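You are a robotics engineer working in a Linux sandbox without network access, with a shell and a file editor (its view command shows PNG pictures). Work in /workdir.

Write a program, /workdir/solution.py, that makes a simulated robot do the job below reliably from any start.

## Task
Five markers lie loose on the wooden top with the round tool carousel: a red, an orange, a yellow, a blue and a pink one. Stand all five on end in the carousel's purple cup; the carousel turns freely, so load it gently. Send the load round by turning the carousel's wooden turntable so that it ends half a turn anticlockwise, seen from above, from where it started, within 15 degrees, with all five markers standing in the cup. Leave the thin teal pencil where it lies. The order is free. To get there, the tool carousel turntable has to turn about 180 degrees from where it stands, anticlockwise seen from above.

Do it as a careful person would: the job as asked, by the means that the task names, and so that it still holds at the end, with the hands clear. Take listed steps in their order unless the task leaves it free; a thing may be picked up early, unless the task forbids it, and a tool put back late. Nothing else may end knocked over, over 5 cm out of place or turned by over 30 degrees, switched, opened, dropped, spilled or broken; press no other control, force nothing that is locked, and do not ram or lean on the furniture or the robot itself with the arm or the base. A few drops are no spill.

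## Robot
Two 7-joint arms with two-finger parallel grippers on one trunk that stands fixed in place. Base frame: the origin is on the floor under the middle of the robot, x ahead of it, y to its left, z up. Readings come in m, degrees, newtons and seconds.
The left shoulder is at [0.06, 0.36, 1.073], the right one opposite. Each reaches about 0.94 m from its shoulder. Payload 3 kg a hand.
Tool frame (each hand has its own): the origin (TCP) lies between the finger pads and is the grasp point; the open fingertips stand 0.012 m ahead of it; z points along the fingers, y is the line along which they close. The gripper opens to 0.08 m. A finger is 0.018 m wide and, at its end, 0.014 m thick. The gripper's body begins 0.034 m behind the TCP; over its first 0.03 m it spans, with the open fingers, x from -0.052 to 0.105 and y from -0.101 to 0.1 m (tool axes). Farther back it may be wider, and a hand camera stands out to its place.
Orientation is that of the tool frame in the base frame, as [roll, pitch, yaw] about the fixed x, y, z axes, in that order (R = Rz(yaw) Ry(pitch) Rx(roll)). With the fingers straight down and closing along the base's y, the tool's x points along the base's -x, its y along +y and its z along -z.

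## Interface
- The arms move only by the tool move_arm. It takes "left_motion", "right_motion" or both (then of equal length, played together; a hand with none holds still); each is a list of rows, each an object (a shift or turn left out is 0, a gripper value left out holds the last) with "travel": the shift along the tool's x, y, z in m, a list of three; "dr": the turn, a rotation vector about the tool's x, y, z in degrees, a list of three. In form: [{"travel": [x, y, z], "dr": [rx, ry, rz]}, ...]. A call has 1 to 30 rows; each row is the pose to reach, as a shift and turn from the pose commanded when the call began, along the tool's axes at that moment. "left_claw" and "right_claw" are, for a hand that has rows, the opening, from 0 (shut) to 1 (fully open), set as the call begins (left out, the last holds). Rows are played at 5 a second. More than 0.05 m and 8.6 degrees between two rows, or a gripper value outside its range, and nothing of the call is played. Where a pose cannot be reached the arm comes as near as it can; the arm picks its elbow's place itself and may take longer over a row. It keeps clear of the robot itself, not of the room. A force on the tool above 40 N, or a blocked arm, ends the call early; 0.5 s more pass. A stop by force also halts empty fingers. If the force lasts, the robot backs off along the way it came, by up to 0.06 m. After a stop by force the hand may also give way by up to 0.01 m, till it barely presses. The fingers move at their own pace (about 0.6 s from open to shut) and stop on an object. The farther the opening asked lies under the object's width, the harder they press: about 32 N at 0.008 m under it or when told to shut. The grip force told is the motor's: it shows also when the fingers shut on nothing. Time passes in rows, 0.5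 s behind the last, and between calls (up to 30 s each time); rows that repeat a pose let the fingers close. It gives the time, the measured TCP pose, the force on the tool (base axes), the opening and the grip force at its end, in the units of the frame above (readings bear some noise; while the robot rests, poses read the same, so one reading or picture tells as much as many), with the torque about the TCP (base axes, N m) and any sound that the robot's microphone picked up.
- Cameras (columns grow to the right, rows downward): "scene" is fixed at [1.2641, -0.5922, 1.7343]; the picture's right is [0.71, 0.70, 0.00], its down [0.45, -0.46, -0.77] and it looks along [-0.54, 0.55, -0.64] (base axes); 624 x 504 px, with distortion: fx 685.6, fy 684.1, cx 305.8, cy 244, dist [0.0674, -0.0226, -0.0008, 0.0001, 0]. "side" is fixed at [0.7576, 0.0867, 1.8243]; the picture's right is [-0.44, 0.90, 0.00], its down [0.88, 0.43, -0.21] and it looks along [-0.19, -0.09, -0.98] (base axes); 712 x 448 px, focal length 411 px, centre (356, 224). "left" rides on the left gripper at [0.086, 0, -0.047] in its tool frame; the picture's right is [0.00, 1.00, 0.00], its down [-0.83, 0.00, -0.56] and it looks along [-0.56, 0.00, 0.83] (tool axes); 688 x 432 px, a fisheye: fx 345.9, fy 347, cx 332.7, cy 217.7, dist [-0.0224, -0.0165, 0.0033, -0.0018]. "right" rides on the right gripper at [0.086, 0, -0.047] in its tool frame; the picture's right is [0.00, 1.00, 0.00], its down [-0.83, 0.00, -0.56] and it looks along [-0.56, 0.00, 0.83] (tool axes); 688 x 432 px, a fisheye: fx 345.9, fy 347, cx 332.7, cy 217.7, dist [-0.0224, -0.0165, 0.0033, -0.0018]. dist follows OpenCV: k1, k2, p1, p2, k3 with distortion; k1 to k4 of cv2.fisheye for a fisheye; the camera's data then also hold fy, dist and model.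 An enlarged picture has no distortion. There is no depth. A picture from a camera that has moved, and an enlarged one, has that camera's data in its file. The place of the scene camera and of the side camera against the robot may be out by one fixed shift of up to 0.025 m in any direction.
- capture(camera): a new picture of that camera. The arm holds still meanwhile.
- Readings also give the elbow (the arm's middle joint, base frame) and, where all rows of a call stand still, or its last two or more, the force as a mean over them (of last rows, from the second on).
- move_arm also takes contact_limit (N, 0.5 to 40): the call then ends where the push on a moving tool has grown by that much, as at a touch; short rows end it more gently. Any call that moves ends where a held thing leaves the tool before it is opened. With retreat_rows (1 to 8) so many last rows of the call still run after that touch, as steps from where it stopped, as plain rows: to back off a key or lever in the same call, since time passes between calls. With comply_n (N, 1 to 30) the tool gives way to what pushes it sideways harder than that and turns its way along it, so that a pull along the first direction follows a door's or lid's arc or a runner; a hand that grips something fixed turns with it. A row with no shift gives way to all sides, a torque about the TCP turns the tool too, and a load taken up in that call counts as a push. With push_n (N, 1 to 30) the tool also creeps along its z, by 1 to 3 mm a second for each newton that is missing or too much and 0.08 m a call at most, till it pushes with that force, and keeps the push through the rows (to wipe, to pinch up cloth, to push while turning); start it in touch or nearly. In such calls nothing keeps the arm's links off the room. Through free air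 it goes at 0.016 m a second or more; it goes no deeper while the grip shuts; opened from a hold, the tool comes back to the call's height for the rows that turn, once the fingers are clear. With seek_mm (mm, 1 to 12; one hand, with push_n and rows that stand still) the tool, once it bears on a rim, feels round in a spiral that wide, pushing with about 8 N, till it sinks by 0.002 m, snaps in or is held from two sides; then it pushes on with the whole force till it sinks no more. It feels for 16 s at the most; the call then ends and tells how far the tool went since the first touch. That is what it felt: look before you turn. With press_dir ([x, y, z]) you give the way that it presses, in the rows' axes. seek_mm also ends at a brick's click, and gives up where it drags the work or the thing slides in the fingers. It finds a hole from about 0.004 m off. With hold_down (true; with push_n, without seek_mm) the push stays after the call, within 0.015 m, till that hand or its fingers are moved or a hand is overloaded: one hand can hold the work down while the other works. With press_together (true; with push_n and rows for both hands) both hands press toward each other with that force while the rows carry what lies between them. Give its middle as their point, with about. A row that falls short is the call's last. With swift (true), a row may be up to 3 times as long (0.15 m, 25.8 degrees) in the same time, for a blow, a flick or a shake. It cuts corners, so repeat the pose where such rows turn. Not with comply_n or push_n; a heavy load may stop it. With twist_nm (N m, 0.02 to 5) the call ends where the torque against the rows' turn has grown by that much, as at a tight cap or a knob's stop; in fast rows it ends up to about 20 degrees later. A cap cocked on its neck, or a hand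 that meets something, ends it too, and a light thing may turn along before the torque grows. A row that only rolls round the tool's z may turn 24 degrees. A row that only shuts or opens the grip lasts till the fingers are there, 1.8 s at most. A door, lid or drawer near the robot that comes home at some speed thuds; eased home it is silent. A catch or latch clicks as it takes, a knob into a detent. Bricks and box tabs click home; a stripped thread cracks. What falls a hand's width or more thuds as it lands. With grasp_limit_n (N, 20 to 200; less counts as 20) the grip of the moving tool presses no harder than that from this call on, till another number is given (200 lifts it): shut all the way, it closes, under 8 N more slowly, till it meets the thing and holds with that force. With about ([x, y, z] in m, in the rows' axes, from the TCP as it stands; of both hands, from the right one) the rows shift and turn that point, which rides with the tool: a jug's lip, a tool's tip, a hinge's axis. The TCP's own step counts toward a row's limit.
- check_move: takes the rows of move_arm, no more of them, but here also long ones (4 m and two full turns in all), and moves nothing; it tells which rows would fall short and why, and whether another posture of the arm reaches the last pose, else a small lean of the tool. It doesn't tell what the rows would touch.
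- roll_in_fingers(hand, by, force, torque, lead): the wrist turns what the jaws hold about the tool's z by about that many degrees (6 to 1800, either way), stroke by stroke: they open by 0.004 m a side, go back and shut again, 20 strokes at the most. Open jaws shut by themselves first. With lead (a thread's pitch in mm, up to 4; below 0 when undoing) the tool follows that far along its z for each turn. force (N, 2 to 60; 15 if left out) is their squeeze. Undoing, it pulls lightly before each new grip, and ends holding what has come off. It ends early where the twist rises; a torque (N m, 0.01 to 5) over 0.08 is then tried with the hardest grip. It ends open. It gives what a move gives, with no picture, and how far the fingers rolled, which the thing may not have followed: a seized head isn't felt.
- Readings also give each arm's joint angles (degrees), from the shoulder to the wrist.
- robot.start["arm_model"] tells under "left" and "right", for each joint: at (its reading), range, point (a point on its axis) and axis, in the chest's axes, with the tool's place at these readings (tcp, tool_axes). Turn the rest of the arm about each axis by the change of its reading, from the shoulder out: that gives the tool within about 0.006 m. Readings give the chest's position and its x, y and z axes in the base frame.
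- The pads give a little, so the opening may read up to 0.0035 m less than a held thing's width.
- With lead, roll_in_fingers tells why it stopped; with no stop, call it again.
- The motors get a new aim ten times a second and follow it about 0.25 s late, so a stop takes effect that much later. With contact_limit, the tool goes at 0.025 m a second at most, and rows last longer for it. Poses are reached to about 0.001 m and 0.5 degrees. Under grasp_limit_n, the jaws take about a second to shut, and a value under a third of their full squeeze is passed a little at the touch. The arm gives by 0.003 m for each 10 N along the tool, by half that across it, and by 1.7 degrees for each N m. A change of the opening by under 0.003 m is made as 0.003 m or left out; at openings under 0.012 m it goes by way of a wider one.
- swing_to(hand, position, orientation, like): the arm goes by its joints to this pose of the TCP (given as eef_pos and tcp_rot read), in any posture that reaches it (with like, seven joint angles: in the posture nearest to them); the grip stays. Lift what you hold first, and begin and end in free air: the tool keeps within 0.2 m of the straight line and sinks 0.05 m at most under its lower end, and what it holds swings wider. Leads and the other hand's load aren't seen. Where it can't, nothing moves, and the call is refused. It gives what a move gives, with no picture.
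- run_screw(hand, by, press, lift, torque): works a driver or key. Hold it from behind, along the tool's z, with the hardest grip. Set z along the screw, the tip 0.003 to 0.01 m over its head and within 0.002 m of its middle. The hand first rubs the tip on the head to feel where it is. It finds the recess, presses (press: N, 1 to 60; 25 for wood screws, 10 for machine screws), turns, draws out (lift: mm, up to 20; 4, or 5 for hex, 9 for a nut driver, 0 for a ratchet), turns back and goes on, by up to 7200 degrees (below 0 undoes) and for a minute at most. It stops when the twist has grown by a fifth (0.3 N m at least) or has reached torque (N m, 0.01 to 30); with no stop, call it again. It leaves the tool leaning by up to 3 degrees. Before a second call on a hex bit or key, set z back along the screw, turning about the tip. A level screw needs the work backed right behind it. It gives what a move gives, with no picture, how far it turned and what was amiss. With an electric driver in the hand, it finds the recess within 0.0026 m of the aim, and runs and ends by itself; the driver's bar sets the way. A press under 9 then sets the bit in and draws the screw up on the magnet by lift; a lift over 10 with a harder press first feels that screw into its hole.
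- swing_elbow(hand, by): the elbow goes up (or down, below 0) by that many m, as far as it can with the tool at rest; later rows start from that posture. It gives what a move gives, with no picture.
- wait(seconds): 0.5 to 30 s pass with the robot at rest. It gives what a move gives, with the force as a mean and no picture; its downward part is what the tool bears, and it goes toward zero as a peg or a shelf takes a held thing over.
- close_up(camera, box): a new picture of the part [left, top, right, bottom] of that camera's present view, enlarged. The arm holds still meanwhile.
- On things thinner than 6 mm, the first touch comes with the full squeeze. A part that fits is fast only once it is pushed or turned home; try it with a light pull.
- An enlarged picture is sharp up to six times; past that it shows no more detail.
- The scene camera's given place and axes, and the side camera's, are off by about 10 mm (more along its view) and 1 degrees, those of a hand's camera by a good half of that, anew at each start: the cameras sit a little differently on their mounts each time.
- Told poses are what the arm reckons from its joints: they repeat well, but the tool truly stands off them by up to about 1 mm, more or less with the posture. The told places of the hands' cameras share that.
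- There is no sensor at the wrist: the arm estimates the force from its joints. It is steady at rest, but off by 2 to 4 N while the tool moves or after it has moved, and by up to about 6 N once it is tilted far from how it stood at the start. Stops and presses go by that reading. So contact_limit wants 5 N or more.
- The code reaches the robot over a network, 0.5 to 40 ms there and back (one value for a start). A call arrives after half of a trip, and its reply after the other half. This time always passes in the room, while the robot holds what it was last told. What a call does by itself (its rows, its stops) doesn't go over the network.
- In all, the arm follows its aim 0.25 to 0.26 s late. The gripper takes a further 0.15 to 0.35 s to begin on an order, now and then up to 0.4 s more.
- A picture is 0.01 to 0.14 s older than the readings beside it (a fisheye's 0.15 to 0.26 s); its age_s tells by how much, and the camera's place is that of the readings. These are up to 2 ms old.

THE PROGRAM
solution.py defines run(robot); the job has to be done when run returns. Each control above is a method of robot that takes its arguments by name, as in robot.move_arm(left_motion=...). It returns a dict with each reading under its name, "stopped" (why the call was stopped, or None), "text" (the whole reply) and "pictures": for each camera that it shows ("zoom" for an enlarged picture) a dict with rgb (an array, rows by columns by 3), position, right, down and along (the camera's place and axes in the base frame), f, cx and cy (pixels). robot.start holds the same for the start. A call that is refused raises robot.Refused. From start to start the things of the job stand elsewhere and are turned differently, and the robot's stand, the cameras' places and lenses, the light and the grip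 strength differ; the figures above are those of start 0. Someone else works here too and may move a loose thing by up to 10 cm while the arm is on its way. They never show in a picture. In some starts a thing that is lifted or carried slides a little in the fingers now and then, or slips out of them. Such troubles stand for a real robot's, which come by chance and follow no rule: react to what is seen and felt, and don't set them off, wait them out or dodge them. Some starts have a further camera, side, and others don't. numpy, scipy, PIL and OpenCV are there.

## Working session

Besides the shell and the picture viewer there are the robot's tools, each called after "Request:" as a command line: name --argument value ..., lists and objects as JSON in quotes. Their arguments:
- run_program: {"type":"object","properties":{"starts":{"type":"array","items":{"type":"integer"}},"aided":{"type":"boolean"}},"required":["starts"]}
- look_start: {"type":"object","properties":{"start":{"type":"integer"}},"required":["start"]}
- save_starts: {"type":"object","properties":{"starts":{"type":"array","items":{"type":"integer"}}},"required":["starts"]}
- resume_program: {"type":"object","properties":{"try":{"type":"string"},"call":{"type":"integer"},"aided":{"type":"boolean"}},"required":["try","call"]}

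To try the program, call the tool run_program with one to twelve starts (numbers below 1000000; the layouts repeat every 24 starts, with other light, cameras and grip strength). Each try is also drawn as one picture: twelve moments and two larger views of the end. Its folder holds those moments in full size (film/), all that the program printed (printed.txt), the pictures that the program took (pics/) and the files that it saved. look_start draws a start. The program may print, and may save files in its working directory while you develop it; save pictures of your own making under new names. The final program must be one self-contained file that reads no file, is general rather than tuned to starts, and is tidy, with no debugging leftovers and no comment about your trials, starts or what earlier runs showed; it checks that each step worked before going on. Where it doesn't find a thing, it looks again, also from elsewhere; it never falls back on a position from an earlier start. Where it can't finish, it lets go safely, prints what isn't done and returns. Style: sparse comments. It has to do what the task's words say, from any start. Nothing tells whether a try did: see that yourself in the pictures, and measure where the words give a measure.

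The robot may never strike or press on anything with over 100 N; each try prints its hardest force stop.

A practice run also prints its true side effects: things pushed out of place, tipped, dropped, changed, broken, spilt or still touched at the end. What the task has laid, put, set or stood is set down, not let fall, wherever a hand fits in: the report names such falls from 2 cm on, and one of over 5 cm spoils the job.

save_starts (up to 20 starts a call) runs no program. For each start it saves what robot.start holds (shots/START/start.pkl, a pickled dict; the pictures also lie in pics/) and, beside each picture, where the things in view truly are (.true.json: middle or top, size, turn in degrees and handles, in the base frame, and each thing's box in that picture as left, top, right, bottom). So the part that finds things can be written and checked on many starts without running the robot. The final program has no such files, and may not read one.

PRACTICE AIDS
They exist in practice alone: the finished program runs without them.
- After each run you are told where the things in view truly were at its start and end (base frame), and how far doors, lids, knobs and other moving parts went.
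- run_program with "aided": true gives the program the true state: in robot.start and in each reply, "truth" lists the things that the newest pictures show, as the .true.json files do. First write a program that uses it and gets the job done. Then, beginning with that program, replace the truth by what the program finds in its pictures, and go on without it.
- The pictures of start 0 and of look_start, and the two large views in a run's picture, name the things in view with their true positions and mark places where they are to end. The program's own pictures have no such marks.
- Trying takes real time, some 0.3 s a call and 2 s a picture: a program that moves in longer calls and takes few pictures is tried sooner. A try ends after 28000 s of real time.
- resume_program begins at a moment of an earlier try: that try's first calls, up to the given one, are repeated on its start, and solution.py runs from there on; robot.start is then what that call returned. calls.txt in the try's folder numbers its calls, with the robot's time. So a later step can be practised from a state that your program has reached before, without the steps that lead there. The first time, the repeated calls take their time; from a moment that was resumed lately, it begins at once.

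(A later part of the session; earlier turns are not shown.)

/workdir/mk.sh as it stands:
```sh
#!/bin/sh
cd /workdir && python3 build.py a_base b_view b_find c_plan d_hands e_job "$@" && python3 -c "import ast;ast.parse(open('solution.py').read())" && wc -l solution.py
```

```bash
cd /workdir; cat src/c_plan.py
```

```text
from a_base import *  # DEV


Grasp = namedtuple("Grasp", "arm rot pos way opening held q_above cost")
Placing = namedtuple("Placing", "rot pos way rod q_above cost")
Move = namedtuple("Move", "colour grasp direct cost")
ANY_REACH = (0.069, 0.045, 0.093, 0.03, 0.11, 0.015, 0.123)
HOVER = 0.07
RELEASED, KNOB_OPENING = 0.021, 0.05
BEST_HOLD = Rod(np.array([0.0333, 0.0, 0.0446]), unit(np.array([1.0, 0.0, 1.0])))


def cost_of(option):
    return option.cost


def rod_spheres(rod, radius=RADIUS):
    return beads(*ends(rod, 0.003), radius, 0.008)


def rods_spheres(rods):
    points = np.linspace(*ends(rods, 0.004), 12, axis=1)
    return np.concatenate([points, np.full(points.shape[:2] + (1,), RADIUS)], 2)


def frames_round(axis, roll):
    """Frames whose first column is the axis; at roll 0 their third column points most nearly up."""
    axis = np.broadcast_to(axis, (len(roll), 3))
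    side = unit(np.cross(UP, axis) + [1e-9, 0, 0])
    normal = np.cos(roll)[:, None] * np.cross(axis, side) + np.sin(roll)[:, None] * side
    return np.stack([axis, np.cross(normal, axis), normal], -1)


class Room:
    """What one arm has to keep clear of: the wooden top, spheres round the things, and the rest of the robot."""

    def __init__(self, level, spheres, body):
        self.level, self.spheres, self.body = level, spheres, body

    def arm_gap(self, arm, q):
        links = arm.spheres(q)
        hand = links[:, :1]
        clutter = np.clip(size((links - hand)[..., :2]) - 0.15, 0, 0.1)  # room for low things that were not looked at
        floor = (links[:, 1:, 2] - links[:, 1:, 3] - clutter[:, 1:]).min(1) - self.level
        return np.min([sphere_gap(links[:, 1:], self.spheres), sphere_gap(links, self.body), floor], 0)

    def gap(self, arm, q, opening, held=None):
        rot, pos = arm.forward(q)[:2]
        gaps = [self.arm_gap(arm, q), hand_gap(rot, pos, opening, self.spheres),
                hand_floor(rot, pos, opening) - self.level]
        if held is not None:
            load = rods_spheres(Rod(pos + rot @ held.centre, rot @ held.axis))
            gaps += [sphere_gap(load, self.spheres), load[..., 2].min(1) - RADIUS - self.level]
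        return np.min(gaps, 0)

    def slide_gap(self, rot, pos, way, opening):
        """Least gap of the hand as it slides from each pose along way."""
        gap = hand_gap(rot, pos, opening, self.spheres)
        for share in (0.12, 0.25, 0.45, 0.7, 1.0):
            free = gap > 0
            gap[free] = np.minimum(gap[free], hand_gap(rot[free], (pos + share * way)[free], opening, self.spheres))
        return gap

    def postures(self, arm, rot, pos, way):
        """Postures at pos + way from which the hand can slide to pos, and their cost."""
        best, least = np.zeros((len(pos), 7)), np.full(len(pos), np.inf)
        if not len(pos):
            return best, least
        way = np.broadcast_to(way, pos.shape)
        easy, strain = arm.reach(rot, pos)
        todo = np.nonzero(np.isfinite(strain))[0]
        for swing in (0.0, 0.35, -0.35):
            if not len(todo):
                break
            q, good = arm.solve(rot[todo], pos[todo], easy[todo], 9 if swing else 0, swing=swing)
            above, fine = arm.solve(rot[todo], (pos + way)[todo], q)
            gap = np.minimum(self.arm_gap(arm, q), self.arm_gap(arm, above))
            stretch = np.maximum(0, np.radians(48) - np.minimum(q, above)[:, 3])
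            cost = np.maximum(arm.strain(q)[0], arm.strain(above)[0]) + 40 * np.maximum(0, 0.03 - gap) + 3 * stretch
            better = good & fine & (gap > 0.005) & (np.abs(above - q).max(1) < 0.7) & (cost < least[todo])
            best[todo[better]], least[todo[better]] = above[better], cost[better]
            todo = todo[gap < 0.025]
        return best, least

    def route(self, arm, start, goal, opening, held=None):
        """Postures to swing through from start to goal, or None."""
        (rot0, rot1), (pos0, pos1) = arm.forward(np.array([start, goal]))[:2]
        margin = min(0.02, 0.7 * self.gap(arm, np.array([start, goal]), opening, held).min())
        inward = unit((arm.shoulder - (pos0 + pos1) / 2) * [1, 1, 0])
        rng = np.random.default_rng(0)

        def clear(path):
            for a, b in zip(path, path[1:]):
                q = np.linspace(a, b, 4 + int(np.abs(b - a).max() / 0.05))
                pos = arm.forward(q)[1]
                stray = size(pos - np.linspace(pos[0], pos[-1], len(q))).max()
                if stray > (0.15 if held is None else 0.05) or pos[:, 2].min() < min(pos[0, 2], pos[-1, 2]) - 0.035:
                    return False
                if self.gap(arm, q, opening, held).min() < margin:
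                    return False
            return True

        if clear([start, goal]):
            return [goal]
        detours = [UP * lift + inward * back for lift, back in
                   ((0, 0), (0.04, 0), (0.08, 0), (0.14, 0), (0.06, 0.08), (0.22, 0), (0.14, 0.1), (0.25, 0.2))]
        detours += list(rng.normal(0, 0.1, (25, 3)) + UP * 0.12)
        for detour, shares in itertools.product(detours, ([0.5], [0.25, 0.75], [0.05, 0.35, 0.65, 0.95])):
            share = np.array(shares)[:, None]
            q = start + share * (goal - start)
            q, good = arm.solve(arm.forward(q)[0], pos0 + share * (pos1 - pos0) + detour, q, 10)
            if clear([start, *q, goal]):
                return [*q, goal]
        return None


def hand_frames(frame, side, tilt):
    """Tool frames that lean by tilt toward the marker's foot; on side 1 the camera is over the foot."""
    cos, sin = np.cos(tilt)[:, None], np.sin(tilt)[:, None]
    x = side[:, None] * (cos * frame[..., 0] + sin * frame[..., 2])
    z = sin * frame[..., 0] - cos * frame[..., 2]
    return np.stack([x, np.cross(z, x), z], -1)


def find_grasps(room, arm, rod, reaches, for_cup=True, swivel=0):
    """Ways to take a marker, best first.

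    reaches are distances of the grip from the marker's upper end. With a swivel, the closing
    fingers first turn the marker on the top by that many degrees.
    """
    upright = abs(rod.axis[2]) > 0.25
    tilts = [45, 36, 27, 18, 9, 0] if for_cup else [0, 6, 12, 18, 26, 35, 45]
    rolls = range(-180, 180, 20) if upright else [0]
    end, reach, side, tilt, roll, skew = grid([1, -1], reaches, [1, -1], *map(np.radians, (tilts, rolls, sorted({-swivel, swivel}))))
    grip = rod.centre + (end * (reach - LENGTH / 2))[:, None] * rod.axis
    frame = frames_round(end[:, None] * (turn(UP * skew[:, None]) @ rod.axis), roll)
    down, normal = frame[..., 0], frame[..., 2]
    centre = grip + down * (LENGTH / 2 - reach)[:, None]
    rot = hand_frames(frame, side, tilt)
    way = HOVER * unit(UP - rot[..., 2] * upright)
    pad = FINGER_TIP * np.cos(tilt) + FINGER_HALF * np.sin(tilt)
    base = 1.2 * (np.pi / 4 - tilt) if for_cup else 0.4 * tilt
    base = base + (20 if for_cup else 5) * np.abs(reach - reaches[0])
    for share in (0.0, 0.3, 0.6) if swivel else ():
        axis = apply(turn(UP * -share * skew[:, None]), down)
        swept = Rod(grip + axis * (LENGTH / 2 - reach)[:, None], axis)
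        base[sphere_gap(rods_spheres(swept), room.spheres) < 0.004] = np.inf
    raised = np.maximum(0.002, (room.level + 0.0008 - hand_floor(rot, grip, 0.03)) / normal[:, 2].clip(0.3))
    pos = grip + normal * raised[:, None]
    near = size(pos - 0.21 * rot[..., 2] - arm.shoulder) < 0.81
    keep = np.nonzero((pad - raised > 0.003) & (rot[:, 2, 2] < -0.2) & near & np.isfinite(base))[0]
    openings = np.array([0.032 + 0.0008 * swivel] if swivel else [0.032, 0.022])
    gaps = np.array([room.slide_gap(rot[keep], pos[keep], way[keep], opening) for opening in openings])
    costs = base[keep] + 120 * np.maximum(0, 0.007 - gaps) + np.where(gaps > 0.002, 0, np.inf)
    costs[1:] += 0.35
    order = np.argsort(costs.min(0))[:min(240, np.isfinite(costs.min(0)).sum())]
    keep, cost, opening = keep[order], costs.min(0)[order], openings[costs.argmin(0)[order]]
    above, effort = room.postures(arm, rot[keep], pos[keep], way[keep])
    return sorted((Grasp(arm, rot[i], pos[i], way[i], o, Rod((centre[i] - pos[i]) @ rot[i], down[i] @ rot[i]), q, c)
                   for i, o, q, c in zip(keep, opening, above, cost + 0.5 * effort) if np.isfinite(c)), key=cost_of)


def lying_poses(held, centres, axes):
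    """Hand poses that have the held marker level at these places."""
    side = unit(np.cross([0, 0, -1], held.axis))
    rot = frames_round(axes, np.zeros(len(axes))) @ np.stack([held.axis, side, np.cross(held.axis, side)])
    return rot, centres - rot @ held.centre


def lying_costs(room, arm, held, centres, axes):
    rot, pos = lying_poses(held, centres, axes)
    way = np.tile(UP * HOVER, (len(pos), 1))
    gap = room.slide_gap(rot, pos, way, 0.032)
    keep = np.nonzero((gap > 0.004) & (size(pos - 0.21 * rot[..., 2] - arm.shoulder) < 0.81))[0]
    above, cost = np.zeros((len(pos), 7)), np.full(len(pos), np.inf)
    above[keep], cost[keep] = room.postures(arm, rot[keep], pos[keep], way[keep])
    return above, cost + 80 * np.maximum(0, 0.012 - gap)


def find_spots(room, arm, outline):
    """Free places inside the outline from which this arm takes a marker well for the cup."""
    x, y, bearing = grid(*[np.arange(lo, hi, 0.025) for lo, hi in zip(outline.min(0), outline.max(0))],
                         np.radians(np.arange(0, 360, 20)))
    spots = Rod(np.c_[x, y, np.full(len(x), room.level + LYING)], heading(bearing))
    hull = cv2.convexHull(outline.astype(np.float32))
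    inside = np.min([[cv2.pointPolygonTest(hull, tuple(p[:2]), True) for p in end] for end in ends(spots)], 0)
    spots = Rod(*(a[inside > 0] for a in spots))
    gap = sphere_gap(rods_spheres(spots), room.spheres)
    spots = Rod(*(a[gap > 0.015] for a in spots))
    cost = lying_costs(room, arm, BEST_HOLD, *spots)[1] + 30 * np.maximum(0, 0.03 - inside[inside > 0][gap > 0.015])
    order = np.argsort(cost)[:np.isfinite(cost).sum()]
    return np.c_[spots.centre, spots.axis, cost][order]


def find_layings(room, arm, held, spots, origin):
    """Hand poses that lay the held marker down at one of the spots, best first."""
    spots = spots[np.argsort(spots[:, 6])[:500]]
    centres, axes, cost = np.tile(spots[:, :3], (2, 1)), np.vstack([spots[:, 3:6], -spots[:, 3:6]]), np.tile(spots[:, 6], 2)
    above, effort = lying_costs(room, arm, held, centres, axes)
    rot, pos = lying_poses(held, centres, axes)
    cost = cost + 0.5 * effort + 1.5 * size(centres - origin.centre) + 0.1 * (1 - axes @ origin.axis)
    return [Placing(rot[i], pos[i], UP * HOVER, Rod(centres[i], axes[i]), above[i], cost[i])
            for i in np.argsort(cost)[:min(12, np.isfinite(cost).sum())]]


def find_slots(carousel, standing, open_side):
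    """Places for one more marker in the cup: foot, axis (foot to top), way out and cost.

    The five lean outward as a regular star, and the side that a hand gets at easily is filled last.
    """
    out, aside, bearing = grid([0.0145, 0.012, 0.008, 0.003, -0.004, -0.011, -0.018],
                               [0, -0.004, 0.004, -0.009, 0.009, -0.015, 0.015],
                               carousel.angle + np.radians(range(0, 360, 8)))
    foot = out[:, None] * heading(bearing) + aside[:, None] * heading(bearing + np.pi / 2)
    depth = CUP_RIM - CUP_FLOOR
    axis = unit(heading(bearing) * (CUP_INNER - RADIUS - 0.002) + UP * depth - foot)
    wall = CUP_INNER - RADIUS - size(foot)
    cost = 150 * np.maximum(0, 0.008 - wall) + 45 * np.abs(aside) + 25 * (0.0145 - out)
    cost += (0.9, 0.9, 0.7, 0.3, 0.0)[len(standing)] * (1 + heading(bearing) @ open_side)
    foot = foot + carousel.cup() + UP * (CUP_FLOOR + 0.003)
    way = np.tile(UP * depth * 1.85, (len(foot), 1))
    gap = np.full(len(foot), 0.02)
    shaft = foot[:, None] + axis[:, None] * np.linspace(0.003, LENGTH - 0.003, 18)[:, None]
    for rod in standing:
        for share in np.linspace(0, 0.9, 14):
            gap = np.minimum(gap, rod_distance(shaft + share * way[:, None], rod).min(1) - 2 * RADIUS)
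        top = max(ends(rod), key=lambda end: end[2]) - carousel.cup()
        cost += 0.2 * (1 - np.cos(5 * (bearing - np.arctan2(top[1], top[0])))) * (4 - len(standing)) / len(standing)
    cost += 250 * np.maximum(0, 0.004 - gap)
    order = np.argsort(cost)
    order = np.r_[order[:120], order[120:1000:5]]
    return foot[order], axis[order], way[order], cost[order]


def find_placings(room, arm, held, slots):
    """Hand poses that stand the held marker in a slot, best first."""
    slot, roll = grid(np.arange(len(slots[0])), np.radians(np.arange(0, 360, 15)))
    foot, axis, way, cost = (a[slot] for a in slots)
    side = unit(np.cross([0, 0, 1], held.axis))
    rot = frames_round(-axis, roll) @ np.stack([held.axis, side, np.cross(held.axis, side)])
    pos = foot - rot @ ends(held)[1]
    wrist = size(pos - 0.21 * rot[:, :, 2] - arm.shoulder)
    cost = cost + 6 * np.maximum(0, wrist - 0.7) + 6 * np.maximum(0, 0.4 - wrist)
    order = np.argsort(np.where(wrist < 0.795, cost, np.inf))[:(wrist < 0.795).sum()]
    found = []
    for keep in np.array_split(order, len(order) // 500 + 1):
        if not len(keep) or (found and cost[keep[0]] > found[0].cost - 0.15):
            break
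        gap = np.minimum(room.slide_gap(rot[keep], pos[keep], way[keep], RELEASED),
                         hand_gap(rot[keep], pos[keep] - 0.03 * rot[keep, :, 2], RELEASED, room.spheres))
        cost[keep] += np.where(gap > 0.001, 130 * np.maximum(0, 0.007 - gap), np.inf)
        keep = keep[np.argsort(cost[keep])][:(gap > 0.001).sum()]
        keep = np.r_[keep[:30], keep[30::6]]
        above, effort = room.postures(arm, rot[keep], pos[keep], way[keep])
        found += [Placing(rot[i], pos[i], way[i], Rod(foot[i] + axis[i] * LENGTH / 2, -axis[i]), q, c)
                  for i, q, c in zip(keep, above, cost[keep] + 0.7 * effort) if np.isfinite(c)]
        found.sort(key=cost_of)
    return found


def find_looks(room, arm, mount, target, offsets, opening, held=None):
    """Postures that have the hand's camera at target + offset, facing the target: postures, offsets, costs."""
    index, roll = grid(np.arange(len(offsets)), np.radians(range(0, 360, 30)))
    rot = frames_round(-unit(offsets[index]), roll) @ mount[0].T
    pos = target + offsets[index] - rot @ mount[1]
    keep = np.nonzero((rot[:, 2, 2] < -0.25) & (size(pos - 0.21 * rot[..., 2] - arm.shoulder) < 0.79))[0]
    if not len(keep):
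        return np.zeros((0, 7)), offsets[:0], np.zeros(0)
    q, strain = arm.reach(rot[keep], pos[keep])
    gap = room.gap(arm, q, opening, held)
    good = np.isfinite(strain) & (gap > 0.02)
    return q[good], offsets[index[keep[good]]], (strain + 20 * np.maximum(0, 0.04 - gap))[good]


def dome(distances, elevations):
    distance, elevation, bearing = grid(distances, np.radians(elevations), np.radians(range(0, 360, 30)))
    return distance[:, None] * (heading(bearing) * np.cos(elevation)[:, None] + UP * np.sin(elevation)[:, None])


def find_stroke(room, arm, carousel, angle):
    """The best grip on the carousel's knob for turning it by the angle, and how far that grip gets."""
    tilt, bearing = grid(np.radians([0, 25, 45, 60, 72]), np.radians(range(0, 360, 8)))
    rot = hand_frames(frames_round(heading(bearing), 0 * tilt), np.ones_like(tilt), tilt)
    pos = np.tile(carousel.base + UP * (KNOB_FOOT + KNOB_TOP) / 2, (len(tilt), 1))
    way = -0.06 * rot[..., 2]
    above, cost = room.postures(arm, rot, pos, way)
    q, going = arm.solve(rot, pos, above)
    going &= np.isfinite(cost) & (room.slide_gap(rot, pos, way, KNOB_OPENING) > 0.003)
    got = np.zeros(len(tilt))
    for done in np.linspace(0, angle, int(abs(angle) / 0.13) + 2)[1:]:
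        now = turn(UP * done) @ rot
        after, good = arm.solve(now, pos, q, 6)
        going &= good & (np.abs(after - q).max(1) < 0.4) & (after[:, 3] > np.radians(42)) & (arm.strain(after)[0] < 1.2)
        going &= (room.arm_gap(arm, after) > 0.015) & (hand_gap(now, pos, KNOB_OPENING, room.spheres) > 0.003)
        q, got = after, np.where(going, done, got)
    cost = np.where(got != 0, 0.3 * cost + 0.3 * tilt + 3 * (1 - got / angle), np.inf)
    return [(Grasp(arm, rot[i], pos[i], way[i], KNOB_OPENING, None, above[i], cost[i]), got[i])
            for i in np.argsort(cost)[:min(8, np.isfinite(cost).sum())]]


class World:
    """Where the things were last seen, and which move to make next."""

    def __init__(self, arms, posts, carousel, press):
        self.arms, self.posts, self.carousel, self.press = arms, posts, carousel, press
        self.rods, self.outline, self.failed, self.laid = {}, [], [], []

    def room(self, arm, *without):
        other = next(a for a in self.arms if a is not arm)
        middle = (arm.shoulder + other.shoulder) / 2 - [0.1, 0, 0]
        body = np.vstack([other.spheres(self.posts[other][None])[0], beads(middle - 0.3 * UP, middle + 0.6 * UP, 0.09, 0.06),
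                          beads(other.shoulder - 0.3 * UP, other.shoulder, 0.1, 0.06)])
        things = [thing.spheres() for thing in (self.carousel, self.press) if thing]
        things += [rod_spheres(rod) for name, rod in self.rods.items() if name not in without]
        return Room(self.carousel.base[2], np.vstack(things), body)

    def in_cup(self, colour):
        if colour not in self.rods:
            return False
        foot, top = sorted(ends(self.rods[colour]) - self.carousel.cup(), key=lambda end: end[2])
        return size(foot[:2]) < CUP_INNER and foot[2] < CUP_FLOOR + 0.035 and top[2] > CUP_RIM + 0.015

    def lies(self, colour):
        return max(end[2] for end in ends(self.rods[colour])) < self.carousel.base[2] + LYING + 0.004

    def turn_by(self, angle):
        base, spin = self.carousel.base, turn(UP * angle)
        for colour in list(filter(self.in_cup, COLOURS)):
            self.rods[colour] = moved(self.rods[colour], spin, base - spin @ base)
        self.carousel = Carousel(base, self.carousel.angle + angle)

    def slots(self):
        ways = [(arm.shoulder - self.carousel.cup()) * [1, 1, 0] for arm in self.arms]
        open_side = unit(unit(min(ways, key=size)) + 0.6 * heading(self.carousel.angle))
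        return find_slots(self.carousel, [self.rods[colour] for colour in COLOURS if self.in_cup(colour)], open_side)

    def grudge(self, option):
        return 0.8 * sum(size(option.q_above - q) < 0.25 for q in self.failed)

    def handicaps(self, slots):
        """For each arm, the cost of loading the cup with the best hold."""
        return {arm: min([p.cost for p in find_placings(self.room(arm), arm, BEST_HOLD, slots)] + [20.0])
                for arm in self.arms}

    def spots(self, colour, handicaps):
        outline = np.vstack([*self.outline, ring(self.carousel.base, DISC_RADIUS, 0, 8)[:, :3]])[:, :2]
        least = min(handicaps.values())
        return np.vstack([find_spots(self.room(arm, colour), arm, outline) + np.eye(7)[6] * (cost - least)
                          for arm, cost in handicaps.items() if cost < least + 3])

    def awkward(self, colour):
        """Whether the marker would be hard to take once the cup is full."""
        load = ring(self.carousel.cup() + UP * (CUP_FLOOR + LENGTH - 0.008), CUP_INNER, 0.008, 12)
        rooms = {arm: self.room(arm, *COLOURS) for arm in self.arms}
        return not any(grasp.cost < 0.7 for arm, room in rooms.items() for grasp in find_grasps(
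            Room(room.level, np.vstack([room.spheres, load]), room.body), arm, self.rods[colour], ANY_REACH, False))

    def next_move(self, busy):
        loose = [colour for colour in COLOURS if colour in self.rods and not self.in_cup(colour)]
        urgent = [colour for colour in loose if self.laid.count(colour) < 2 and self.awkward(colour)]
        return urgent and self.best_move(urgent, busy) or self.best_move(loose, busy)

    def best_move(self, colours, busy):
        """The easiest way to get one of these markers to the cup, straight or by laying it anew, or None."""
        slots = self.slots()
        handicaps = self.handicaps(slots)
        least = min(handicaps.values())
        rooms = {(arm, colour): self.room(arm, colour) for arm in self.arms for colour in colours}

        def ranked(arms, *options):
            kinds = {}
            for arm, colour in itertools.product(arms, colours):
                for grasp in find_grasps(rooms[arm, colour], arm, self.rods[colour], *options):
                    lean = grasp.rot[:, 2] @ self.rods[colour].axis
                    move = Move(colour, grasp, False, grasp.cost + self.grudge(grasp) + 0.2 * (arm is not busy))
                    kinds.setdefault((arm, colour, grasp.held.axis[0] > 0, int(lean / 0.4), lean > 0), []).append(move)
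            return sorted((min(kind, key=cost_of) for kind in kinds.values()), key=cost_of)[:20]

        best, spots = Move(None, None, False, np.inf), {}
        for move in ranked([arm for arm in self.arms if handicaps[arm] < least + 3], [0.015, 0.025]):
            arm, held = move.grasp.arm, move.grasp.held
            if move.cost + handicaps[arm] - least < best.cost:
                for placing in find_placings(rooms[arm, move.colour], arm, held, slots)[:1]:
                    best = min(best, move._replace(direct=True, cost=move.cost + placing.cost - least), key=cost_of)
        for swivel, extra in ((0, 1.0), (20, 1.8), (40, 2.3), (60, 3.0)):
            for colour, grasp, _, cost in ranked(self.arms, ANY_REACH, False, swivel) if extra + 0.3 < best.cost else ():
                cost += extra + 1.5 * self.laid.count(colour)
                if cost + 0.3 < best.cost:
                    if colour not in spots:
                        spots[colour] = self.spots(colour, handicaps)
                    origin = Rod(self.rods[colour].centre, grasp.rot @ grasp.held.axis)
                    for laying in find_layings(rooms[grasp.arm, colour], grasp.arm, grasp.held, spots[colour], origin)[:1]:
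                        best = min(best, Move(colour, grasp, False, cost + 0.6 * laying.cost), key=cost_of)
        return best if best.colour else None
```

```bash
cd /workdir; cat src/d_hands.py src/e_job.py
```

```text
from c_plan import *  # DEV
from b_find import *  # DEV


class Hands:
    """Moves the two arms and keeps the latest readings."""

    def __init__(self, robot):
        self.robot, self.state = robot, robot.start
        self.arms = [Arm(name, robot.start) for name in ("right", "left")]
        self.aims = {arm: self.pose(arm) for arm in self.arms}

    def read(self, arm, what):
        return self.state[f"{arm.name}_{what}"]

    def joints(self, arm):
        return np.radians(self.read(arm, "joint angles"))

    def width(self, arm):
        return self.read(arm, "gripper_width")

    def pose(self, arm):
        rot = Rotation.from_euler("xyz", self.read(arm, "tcp_rot"), degrees=True).as_matrix()
        return rot, np.array(self.read(arm, "eef_pos"))

    def note(self, arm, reply, rot, pos):
        """Keeps the readings and tells whether the hand got to the pose."""
        self.state = reply
        now, tcp = self.pose(arm)
        there = not reply["stopped"] and size(tcp - pos) < 0.004 and size(turn_between(now, rot)) < 0.04
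        if not there: print(f"   !! {arm.name[0]} t={reply['t']} stop={reply['stopped']} err={(1000 * (tcp - pos)).round(1)} {np.degrees(size(turn_between(now, rot))):.1f} F={self.read(arm, 'force')} w={self.width(arm)}")  # DEV
        self.aims[arm] = (rot, pos) if there else (now, tcp)
        return there

    def swing(self, arm, q):
        rot, pos = (a[0] for a in arm.forward(q[None])[:2])
        angles = Rotation.from_matrix(rot).as_euler("xyz", degrees=True)
        try:
            reply = self.robot.swing_to(hand=arm.name, position=pos.tolist(), orientation=angles.tolist(),
                                        like=np.degrees(q).tolist())
        except self.robot.Refused as error:  # DEV
            print("   !! refused", error, np.degrees(q).round(), self.read(arm, "joint angles"))  # DEV
            return False  # DEV
        except self.robot.Refused:
            return False
        there = self.note(arm, reply, rot, pos)
        if np.abs(self.joints(arm) - q).max() > 0.3: print("   !! posture", np.degrees(self.joints(arm) - q).round())  # DEV
        return there

    def glide(self, arm, rot, pos, step=0.02, **options):
        """Moves the hand straight to a pose, easing in and out."""
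        rot0, pos0 = self.aims[arm]
        travel, spin = (pos - pos0) @ rot0, np.degrees(turn_between(rot0, rot)) @ rot0
        count = int(min(29, max(size(travel) / step, size(spin) / 5))) + 1
        shares = (1 - np.cos(np.arange(1, count + 1) * np.pi / count)) / 2
        rows = [{"travel": (travel * s).tolist(), "dr": (spin * s).tolist()} for s in shares]
        return self.note(arm, self.robot.move_arm(**{f"{arm.name}_motion": rows}, **options), rot, pos)

    def shift(self, arm, way, **options):
        rot, pos = self.aims[arm]
        return self.glide(arm, rot, pos + way, **options)

    def grip(self, arm, opening, force=200):
        self.state = self.robot.move_arm(**{f"{arm.name}_motion": [{}] * 4, f"{arm.name}_claw": opening / 0.08},
                                         grasp_limit_n=force)
        return self.width(arm)

    def holds(self, arm):
        return 0.006 < self.width(arm) < 0.018


class Eyes:
    """Takes pictures."""

    def __init__(self, robot, hands):
        self.robot = robot
        pictures = robot.start["pictures"]
        self.cameras = {name: Camera(name, picture) for name, picture in pictures.items()}
        self.latest = {name: View(self.cameras[name], picture) for name, picture in pictures.items()}
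        self.fixed = [name for name, camera in self.cameras.items() if not camera.on_hand]
        self.mounts = {}
        for arm in hands.arms:
            (rot, pos), view = hands.pose(arm), self.latest[arm.name]
            self.mounts[arm] = rot.T @ view.axes[:, [2, 0, 1]], (view.eye - pos) @ rot

    def look(self, name):
        if self.cameras[name].on_hand:
            time.sleep(0.3)  # its pictures lag behind the readings
        reply = self.robot.capture(camera=name)
        self.truth = reply.get("truth", [])  # DEV
        self.latest[name] = View(self.cameras[name], reply["pictures"][name])
        return self.latest[name]

    def zoom(self, names, target, radius):
        """Enlarged views round the target, from those of these cameras that have it in sight."""
        views = []
        for view in (self.latest[name] for name in names):
            pixel, half = view.project(target), view.picture["f"] * radius / size(view.eye - target)
            if view.inside(pixel, 5):
                box = np.clip([pixel - half, pixel + half], 0, view.cells.shape[::-1])
                reply = self.robot.close_up(camera=view.camera.name, box=box.astype(int).ravel().tolist())
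                self.truth = reply.get("truth", [])  # DEV
                views.append(View(view.camera, reply["pictures"]["zoom"]))
        return views
from d_hands import *  # DEV


class Stuck(Exception):
    pass


class Job:
    def __init__(self, robot):
        self.hands = Hands(robot)
        self.eyes = Eyes(robot, self.hands)
        self.arms = self.hands.arms
        self.world, self.busy, self.goal = None, None, None

    def dev(self, what, rod=None):  # DEV
        import pickle  # DEV
        text = ""  # DEV
        ms = [t for t in self.eyes.truth if t["name"] == "marker"]  # DEV
        if rod is not None and ms:  # DEV
            t = min(ms, key=lambda t: size(t["centre"] - rod.centre))  # DEV
            text = f"err {(1000 * (rod.centre - t['centre'])).round()} lean {np.degrees(np.arccos(abs(rod.axis[2]))):.0f} true {t['size']} {t['tilt']} {t['yaw']} yaw {np.degrees(np.arctan2(rod.axis[1], rod.axis[0])):.0f}"  # DEV
        print(f"[{self.hands.state['t']:.0f}]", what, text)  # DEV
        self.log = getattr(self, "log", []) + [(self.hands.state["t"], what, self.world and dict(self.world.rods), self.world and tuple(self.world.carousel), {n: c.error for n, c in self.eyes.cameras.items()})]  # DEV
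        pickle.dump([(t, w, r and {k: tuple(v) for k, v in r.items()}, c, e) for t, w, r, c, e in self.log], open("log.pkl", "wb"))  # DEV

    # Moving about

    def go(self, arm, q, colour=None, held=None):
        """Swings the arm to the posture by a clear way; the other arm first goes back to its post."""
        if self.busy not in (None, arm):
            self.park()
        self.busy = arm
        room = self.world.room(arm, *([colour] if held else []))
        path = room.route(arm, self.hands.joints(arm), q, self.hands.width(arm), held)
        if path is None: self.dev("!! no route")  # DEV
        return path is not None and all(self.hands.swing(arm, step) for step in path)

    def park(self):
        arm = self.busy
        if arm is None:
            return
        for _ in range(3):
            if self.go(arm, self.world.posts[arm]):
                self.busy = None
                self.eyes.look(arm.name)
                return
            self.hands.shift(arm, 0.06 * UP + 0.03 * unit(arm.shoulder - self.hands.pose(arm)[1]), contact_limit=10)
        raise Stuck(f"the {arm.name} arm finds no way back")

    def look_from(self, arm, target, offsets, liking=lambda q, offsets: 0.0):
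        """A view of the target from one of the offsets, or None."""
        room = self.world.room(arm)
        q, offsets, cost = find_looks(room, arm, self.eyes.mounts[arm], target, offsets, self.hands.width(arm))
        if len(q):
            for index in np.argsort(cost + 0.4 * size(q - self.hands.joints(arm)) - liking(q, offsets))[:3]:
                if self.go(arm, q[index]):
                    return self.eyes.look(arm.name)
        return None

    def onlookers(self):
        return self.eyes.fixed + [arm.name for arm in self.arms if arm is not self.busy]

    # Finding things

    def take_posts(self, target):
        """Raises both hands to the sides, with their cameras on the target."""
        posts = {}
        for arm in self.arms:
            eye = arm.shoulder + [0.32, 0.06 * np.sign(arm.shoulder[1]), 0.29]
            nothing = np.full((1, 4), -9.0)
            q, _, cost = find_looks(Room(0.0, nothing, nothing), arm, self.eyes.mounts[arm], target, (eye - target)[None], 0.08)
            for index in np.argsort(cost + 0.3 * size(q - self.hands.joints(arm)))[:3]:
                if self.hands.swing(arm, q[index]):
                    break
            posts[arm] = self.hands.joints(arm)
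        return posts

    def survey(self):
        views = list(self.eyes.latest.values())
        for arm in self.arms:
            self.hands.shift(arm, np.array([-0.06, 0, 0.1]))
        for target in ([0.64, 0, 0.88], [0.85, 0.3, 0.88], [0.85, -0.3, 0.88], [0.4, 0, 0.8]):
            posts = self.take_posts(np.array(target))
            views += [self.eyes.look(name) for name in self.eyes.cameras]
            carousel, sureness = spot_carousel(views)
            if sureness > 0.22:
                break
        else:
            raise Stuck("the carousel is not in sight")
        carousel = adjust(views, carousel, [0.045, 0.02, 0.008])
        self.world = World(self.arms, posts, carousel, find_press(views, carousel.base[2]))
        for arm in self.arms:
            views += self.calibration_views(arm)
        self.park()
        carousel = adjust(views, carousel, [0.012, 0.004, 0.002])
        self.world.carousel, self.world.press = carousel, find_press(views, carousel.base[2])
        self.goal = carousel.angle + np.pi
        print(carousel.base.round(4), self.world.press, round(sureness, 2), {n: (1000 * c.error[:3]).round(1).tolist() for n, c in self.eyes.cameras.items()})  # DEV
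        views = views[len(self.eyes.cameras):] + self.eyes.zoom(self.eyes.fixed, carousel.base + 0.25 * heading(carousel.angle + np.pi / 2), 0.33)
        for colour in (*COLOURS, "pencil"):
            self.search_top(colour, views)
        self.world.outline = [np.array(ends(rod)) for rod in self.world.rods.values()]
        if self.world.press:
            self.world.outline.append(self.world.press.base[None])

    def calibration_views(self, arm):
        """Views of the carousel with the hand turned so differently that its camera's place shows."""
        taken, views = [self.hands.pose(arm)[0]], []

        def novelty(q, offsets):
            frames = np.concatenate([np.broadcast_to(taken, (len(q), len(taken), 3, 3)), arm.forward(q)[0][:, None]], 1)
            spread = frames - frames.mean(1, keepdims=True)
            info = np.einsum("nkji,nkjl->nil", spread, spread) + 0.05 * np.eye(3)
            nearest = size(frames[:, :-1] - frames[:, -1:]).sum(-1).min(1)
            return 0.8 * np.log(np.linalg.det(info)) + np.minimum(nearest, 1.2) - 3 * size(offsets)

        for distances in ([0.33], [0.27, 0.33], [0.22, 0.28]):
            view = self.look_from(arm, self.world.carousel.base + UP * 0.07, dome(distances, [42, 58, 74]), novelty)
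            if view:
                taken.append(self.hands.pose(arm)[0])
                views.append(view)
        return views

    def search_top(self, colour, views, near=None):
        """Looks for the thing lying on the wooden top, everywhere or near an earlier place."""
        sight = Sighting(views, colour, self.world.carousel)
        if near is None:
            guesses = sight.guesses(self.world.carousel.base, 0.62, [LYING])
        else:
            guesses = sight.guesses(near.centre, 0.2, [LYING], 0.003) or near
            guesses = Rod(*map(np.vstack, zip(guesses, near)))
        rod = guesses and sight.lying(guesses)
        if rod and sight.confirms(rod):
            self.world.rods[colour] = rod
            if near is None or apart(rod, near) > 0.004: self.dev(f"{colour} on top {rod.centre.round(3)} {sight.shares(rod).max(1).round(2)} moved {near and round(1000 * apart(rod, near))}", rod)  # DEV
            return True
        self.dev(f"!! {colour} not on top {rod and rod.centre.round(3)} {rod and sight.shares(rod).round(2).tolist()}")  # DEV
        return False

    def check_top(self, view):
        """Follows the lying markers that a near view shows; one that is gone counts as lost."""
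        for colour in COLOURS:
            rod = self.world.rods.get(colour)
            if rod and self.world.lies(colour) and size(view.eye - rod.centre) < 0.33:
                if Sighting([view], colour, self.world.carousel).shares(rod).sum() > 0.4:
                    if not self.search_top(colour, [view], rod):
                        del self.world.rods[colour]

    def check_angle(self, views):
        old = self.world.carousel
        new = follow_turn(views, old)
        if new:
            self.world.turn_by(new.angle - old.angle)
        if not new or abs(new.angle - old.angle) > 0.02: self.dev(f"angle {new and np.degrees(new.angle - old.angle).round(1)}")  # DEV
        return new is not None

    def check_cup(self, arm):
        """Looks into the purple cup and finds the markers that stand in it."""
        cup = self.world.carousel.cup()
        views = [self.eyes.look(arm.name)] if arm is self.busy else []
        view = self.look_from(arm, cup + UP * 0.09, dome([0.17, 0.21, 0.26], [60, 72, 84]), lambda q, offsets: 4 * unit(offsets)[:, 2] - 5 * size(offsets))
        views += ([view] if view else []) + self.eyes.zoom(self.onlookers(), cup + UP * 0.09, 0.15)
        self.check_angle(views)
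        for colour in COLOURS:
            if colour not in self.world.rods or self.world.in_cup(colour):
                sight = Sighting(views, colour, self.world.carousel)
                old = self.world.rods.pop(colour, None)
                rod = sight.standing()
                if sight.confirms(rod):
                    self.world.rods[colour] = rod
                self.dev(f"  {colour} in cup {sight.confirms(rod)} {(100 * sight.shares(rod)).astype(int).tolist()} moved {old and round(1000 * apart(rod, old))}", rod)  # DEV

    def search(self, colour):
        """Looks for a lost marker, from ever more places."""
        self.park()
        base = self.world.carousel.base
        views = [self.eyes.look(name) for name in self.eyes.cameras]
        for attempt in range(5):
            self.check_angle(views)
            if self.search_top(colour, views):
                return
            if attempt == 0:
                self.check_cup(min(self.arms, key=lambda arm: size(arm.shoulder - self.world.carousel.cup())))
                if colour in self.world.rods:
                    return
            sight = Sighting(views, colour, self.world.carousel)
            guesses = sight.guesses(base, 0.22, np.arange(0.005, 0.175, 0.006), 0.005)
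            rod = guesses and sight.free(guesses)
            if rod and sight.confirms(rod) and (sight.shares(rod)[0] > 0.2).sum() > 1:
                self.world.rods[colour] = rod
                self.dev(f"{colour} elsewhere {(rod.centre - base).round(3)} {sight.shares(rod).round(2)}", rod)  # DEV
                return
            target = base + 0.17 * heading(attempt * np.pi / 2)
            view = self.look_from(min(self.arms, key=lambda arm: size(arm.shoulder - target)), target, dome([0.35], [55, 70, 85]))
            views += [view] if view else []

    # Handling markers

    def pick(self, colour, grasp):
        """Takes the marker and lifts it; gives its place in the tool frame, or None."""
        arm, hands, world = grasp.arm, self.hands, self.world
        planned = world.rods[colour]
        if not self.go(arm, grasp.q_above):
            world.failed.append(grasp.q_above)
            return None
        hands.grip(arm, grasp.opening)
        self.check_top(self.eyes.look(arm.name))
        if colour not in world.rods or apart(world.rods[colour], planned) > 0.012:
            return None
        rod = like(world.rods[colour], planned)
        self.dev(f"hover {1000 * apart(rod, planned):.1f}", rod)  # DEV
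        spin = turn(np.cross(planned.axis, rod.axis))
        rot, pos = spin @ grasp.rot, rod.centre + spin @ (grasp.pos - planned.centre)
        if world.room(arm, colour).slide_gap(rot[None], pos[None], grasp.way[None], grasp.opening)[0] < 0.001:
            self.dev("!! blocked")  # DEV
            return None
        if hands.glide(arm, rot, pos + 0.2 * grasp.way):
            hands.glide(arm, rot, pos, contact_limit=8)
        self.dev(f"down {(1000 * (hands.pose(arm)[1] - pos)).round(1)} F={hands.read(arm, 'force')}")  # DEV
        held = None
        if size(hands.pose(arm)[1] - pos) < 0.004:
            hands.grip(arm, 0.0)
            if hands.holds(arm):
                held = grasp.held
                if world.lies(colour) and self.search_top(colour, [self.eyes.look(arm.name)], moved(held, rot, pos)):
                    rot, pos = hands.pose(arm)
                    held = like(moved(world.rods[colour], rot.T, -pos @ rot), held)
                    self.dev(f"held {(1000 * (held.centre - grasp.held.centre)).round(1)} {held.axis.round(2)} w={hands.width(arm)} F={hands.read(arm, 'force')}", world.rods[colour])  # DEV
                    held = Rod(held.centre * [1, 0, 1], unit(held.axis * [1, 0, 1]))
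            else:
                self.dev(f"!! missed w={hands.width(arm)}")  # DEV
                hands.grip(arm, grasp.opening)
        hands.shift(arm, grasp.way)
        if held is None:
            world.failed.append(grasp.q_above)
            self.check_top(self.eyes.look(arm.name))
            return None
        return held

    def check_hold(self, arm, colour, held):
        rot, pos = self.hands.pose(arm)
        expected = moved(held, rot, pos)
        views = [self.eyes.look(arm.name)] + self.eyes.zoom(self.onlookers(), expected.centre, 0.13)
        sight = Sighting(views, colour, self.world.carousel)
        rod = sight.held(rot, pos, held, 1.0)
        self.dev(f"hold moved {1000 * apart(rod, expected):.1f} {(100 * sight.shares(rod)).astype(int).tolist()} w={self.hands.width(arm)}", rod)  # DEV
        if not sight.confirms(rod):
            return held
        rod = moved(rod, rot.T, -pos @ rot)
        return Rod(rod.centre * [1, 0, 1], unit(rod.axis * [1, 0, 1]))

    def set_down(self, arm, colour, held, find):
        """Carries the marker to one of the placings that find(held) offers and lets it go there.

        Gives the hold if the marker is still in the hand, else None.
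        """
        hands, world, checked = self.hands, self.world, None
        for _ in range(7):
            if not hands.holds(arm):
                break
            now = hands.joints(arm)
            options = find(held)
            if not options:
                return held
            placing = min(options, key=lambda p: p.cost + world.grudge(p) + (0.08 if checked is None else 0.6) * size(p.q_above - now))
            self.dev(f"place {placing.cost:.1f} {(1000 * (placing.rod.centre - world.carousel.cup())).round()} of {len(options)}")  # DEV
            if not self.go(arm, placing.q_above, colour, held):
                world.failed.append(placing.q_above)
                continue
            if checked is None or size(placing.q_above - checked) > 0.5:
                checked, before = placing.q_above, held
                held = self.check_hold(arm, colour, held)
                if apart(held, before) > 0.0025 or not hands.holds(arm):
                    continue
            hands.glide(arm, placing.rot, placing.pos, contact_limit=8)
            if hands.holds(arm) and size(hands.pose(arm)[1] - placing.pos) < 0.007:
                hands.grip(arm, RELEASED)
                world.rods[colour] = placing.rod
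                if not world.lies(colour):
                    hands.shift(arm, -0.03 * placing.rot[:, 2], step=0.007)
                hands.shift(arm, UP * HOVER)
                return None
            if not hands.holds(arm):
                hands.grip(arm, RELEASED)
            hands.glide(arm, placing.rot, placing.pos + placing.way)
            world.failed.append(placing.q_above)
            checked = None
        if hands.holds(arm):
            return held
        self.dev("!! slipped")  # DEV
        del world.rods[colour]
        return None

    def move_marker(self, move):
        colour, arm, world = move.colour, move.grasp.arm, self.world
        self.dev(f"== {colour} {arm.name} {'B' if move.grasp.held.axis[0] > 0 else 'A'}{np.degrees(np.arcsin(move.grasp.held.axis[2])):.0f} direct={move.direct} open={move.grasp.opening:.3f} cost={move.cost:.1f}")  # DEV
        held = self.pick(colour, move.grasp)
        if held is None:
            return
        origin, slots = moved(held, *self.hands.pose(arm)), world.slots()
        if move.direct:
            held = self.set_down(arm, colour, held, lambda hold: find_placings(world.room(arm, colour), arm, hold, slots))
            if held is None:
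                if world.in_cup(colour):
                    self.check_cup(arm)
                return
        spots = world.spots(colour, world.handicaps(slots))
        home = np.r_[move.grasp.pos + move.grasp.rot @ move.grasp.held.centre, move.grasp.rot @ move.grasp.held.axis, 3.0]
        spots = np.vstack([spots, home]) if world.lies(colour) else spots
        world.laid.append(colour)
        if self.set_down(arm, colour, held, lambda hold: find_layings(world.room(arm, colour), arm, hold, spots, origin)):
            raise Stuck(f"there is no place to put the {colour} marker down")
        self.check_top(self.eyes.look(arm.name))

    def load(self):
        world, given_up = self.world, set()
        for _ in range(30):
            for colour in COLOURS:
                if colour not in world.rods and colour not in given_up:
                    self.search(colour)
                    if colour not in world.rods:
                        given_up.add(colour)
            move = None if all(map(world.in_cup, COLOURS)) else world.next_move(self.busy)
            if move is None:
                return
            self.move_marker(move)

    # Turning

    def stroke(self, grasp, angle):
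        arm, hands, world = grasp.arm, self.hands, self.world
        if not self.go(arm, grasp.q_above):
            return False
        hands.grip(arm, grasp.opening)
        if hands.glide(arm, grasp.rot, grasp.pos, contact_limit=8) and hands.grip(arm, 0.0, 20) > KNOB_RADIUS:
            done = 0.0
            for part in np.linspace(0, angle, int(abs(angle) / 1.7) + 2)[1:]:
                there = hands.glide(arm, turn(UP * part) @ grasp.rot, grasp.pos)
                done += wrap(turn_between(turn(UP * done) @ grasp.rot, hands.pose(arm)[0])[2])
                self.dev(f"turned {np.degrees(done):.1f} F={hands.read(arm, 'force')} w={hands.width(arm)}")  # DEV
                if not there:
                    break
            world.turn_by(done)
        hands.grip(arm, grasp.opening)
        hands.shift(arm, -0.06 * hands.pose(arm)[0][:, 2])
        return True

    def send_round(self):
        world = self.world
        for _ in range(10):
            angle = self.goal - world.carousel.angle
            if abs(angle) < np.radians(4):
                return
            options = [(grasp.cost + world.grudge(grasp) + 0.2 * (arm is not self.busy), grasp, got) for arm in self.arms
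                       for grasp, got in find_stroke(world.room(arm), arm, world.carousel, angle)]
            if not options:
                return
            _, grasp, got = min(options, key=lambda option: option[0])
            self.dev(f"== stroke {grasp.arm.name} {np.degrees(got):.0f} of {np.degrees(angle):.0f} z={grasp.rot[:, 2].round(2)}")  # DEV
            before = world.carousel.angle
            if self.stroke(grasp, got):
                self.check_angle([self.eyes.look(grasp.arm.name)] + self.eyes.zoom(self.onlookers(), world.carousel.base + UP * 0.07, 0.16))
            if abs(world.carousel.angle - before) < 0.3 * abs(got):
                world.failed.append(grasp.q_above)

    def undone(self):
        if self.goal is None:
            return ["the markers are not in the cup and the carousel is not turned"]
        faults = [f"the {colour} marker does not stand in the cup" for colour in COLOURS if not self.world.in_cup(colour)]
        short = np.degrees(self.goal - self.world.carousel.angle)
        return faults + [f"the carousel is {short:.0f} degrees short of half a turn"] * int(abs(short) > 10)

    def work(self):
        self.survey()
        for _ in range(2):
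            self.load()
            self.send_round()
            self.check_cup(self.busy or self.arms[0])
            if not self.undone():
                break
        self.park()


def run(robot):
    job = Job(robot)
    try:
        job.work()
    except Stuck as trouble:
        print(f"Stopped: {trouble}")
    print("Not done: " + "; ".join(job.undone()) if job.undone() else "Done.")
```

```bash
cd /workdir; cat build.py; ./mk.sh; cat dev/mont.py; cat dev/runv.py; cat dev/t_plan.py; ls runs
```

```text
import sys,re
dev='--final' not in sys.argv
parts=[a for a in sys.argv[1:] if not a.startswith('--')]
out=[]
for p in parts:
    for l in open(f'/workdir/src/{p}.py'):
        if re.match(r'from [a-z]_\w+ import \*',l): continue
        if '# DEV' in l and not dev: continue
        out.append(l)
    out.append('\n\n')
s=re.sub(r'\n{4,}','\n\n\n',''.join(out)).rstrip()+'\n'
open('/workdir/solution.py','w').write(s)
1517 solution.py
import cv2,numpy as np,sys,os
def mont(files,cols,out,scale=1.0,labels=None):
    ims=[]
    for i,f in enumerate(files):
        im=cv2.imread(f) if isinstance(f,str) else f
        if im is None: im=np.zeros((100,100,3),np.uint8)
        im=cv2.resize(im,None,fx=scale,fy=scale,interpolation=cv2.INTER_AREA if scale<1 else cv2.INTER_CUBIC)
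        if labels: cv2.putText(im,str(labels[i]),(5,20),0,0.6,(0,255,255),2)
        ims.append(im)
    h=max(i.shape[0] for i in ims);w=max(i.shape[1] for i in ims)
    rows=(len(ims)+cols-1)//cols
    M=np.zeros((h*rows,w*cols,3),np.uint8)
    for i,im in enumerate(ims):
        M[i//cols*h:i//cols*h+im.shape[0],i%cols*w:i%cols*w+im.shape[1]]=im
    cv2.imwrite(out,M)
from truth import *
from b_find import *
from lib import load,poly
from mont import mont
import os,time
np.set_printoptions(suppress=True,precision=1,linewidth=160)
def views_of(run):
    d=f'/workdir/runs/{run}/pics/'
    fs=sorted(glob.glob(d+'*.png'))
    cams={n:Camera(n,load(d+f'000_{n}.png')) for n in ('scene','side','left','right') if os.path.exists(d+f'000_{n}.png')}
    vs=[]
    for f in fs:
        if not os.path.exists(f.replace('.png','.json')): continue
        n=os.path.basename(f)[:-4].split('_')[1]; p=load(f)
        if n=='zoom':
            n=[k for k in ('scene','side') if k in cams and size(p['position']-load(d+f'000_{k}.png')['position'])<1e-3]
            n=n[0] if n else p.get('camera') or [v for v in vs if v.camera.on_hand and size(v.picture['position']-p['position'])<0.002][-1].camera.name
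            zoom=True
        else: zoom=False
        v=View(cams[n],p); v.zoom=zoom; v.file=os.path.basename(f); vs.append(v)
    return cams,vs
from truth import *
from c_plan import *
import time
def tag(g): return f"{g.arm.name[0]}{'B' if g.held.axis[0]>0 else 'A'}{np.degrees(np.arcsin(g.held.axis[2])):.0f}{'S' if g.opening>0.05 else ''}"
def world(i,seed=None):
    st=start(i); car,rods,press,pencil=truth(i); arms=[Arm(h,st) for h in('right','left')]
    W=World(arms,dict(zip(arms,np.radians([[-7,-22,-3,104,20,107,-41],[-15,-15,-4,102,32,116,-21]]))),car,press)
    W.rods={**rods,'pencil':pencil}
    W.outline=[np.array(ends(r)) for r in W.rods.values()]+[press.base[None]]
    return W
def solve(W):
    out=[]; busy=None; worst=0
    while not all(map(W.in_cup,COLOURS)) and len(out)<14:
        c,g,direct,cost=W.next_move(busy) or (None,)*4
        if c is None: out.append('STUCK '+str([c for c in COLOURS if not W.in_cup(c)])); break
        room=W.room(g.arm,c); slots=W.slots(); busy=g.arm
        if direct: p=find_placings(room,g.arm,g.held,slots)[0]
        else: p=find_layings(room,g.arm,g.held,W.spots(c,W.handicaps(slots)),Rod(W.rods[c].centre,g.rot@g.held.axis))[0]; W.laid.append(c)
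        rt=room.route(g.arm,g.q_above,p.q_above,0.012,g.held)
        s=f"{c[:2]}:{tag(g)} {g.cost:.1f}/{p.cost:.1f}{chr(64)+str(round(np.degrees(np.arctan2(-p.rod.axis[1],-p.rod.axis[0]))%360)) if direct else str()} r{len(rt) if rt else 'X'}"
        out.append(s if direct else f'[{s}]'); W.rods[c]=p.rod
    return out
if __name__=='__main__':
  for i in map(int,sys.argv[1:]):
    t0=time.time(); out=solve(world(i))
    print(i,f'{time.time()-t0:.0f}s',' '.join(out),flush=True)
003_start0
004_start0
005_start0
006_start8
007_start11
007_start2
007_start33
```

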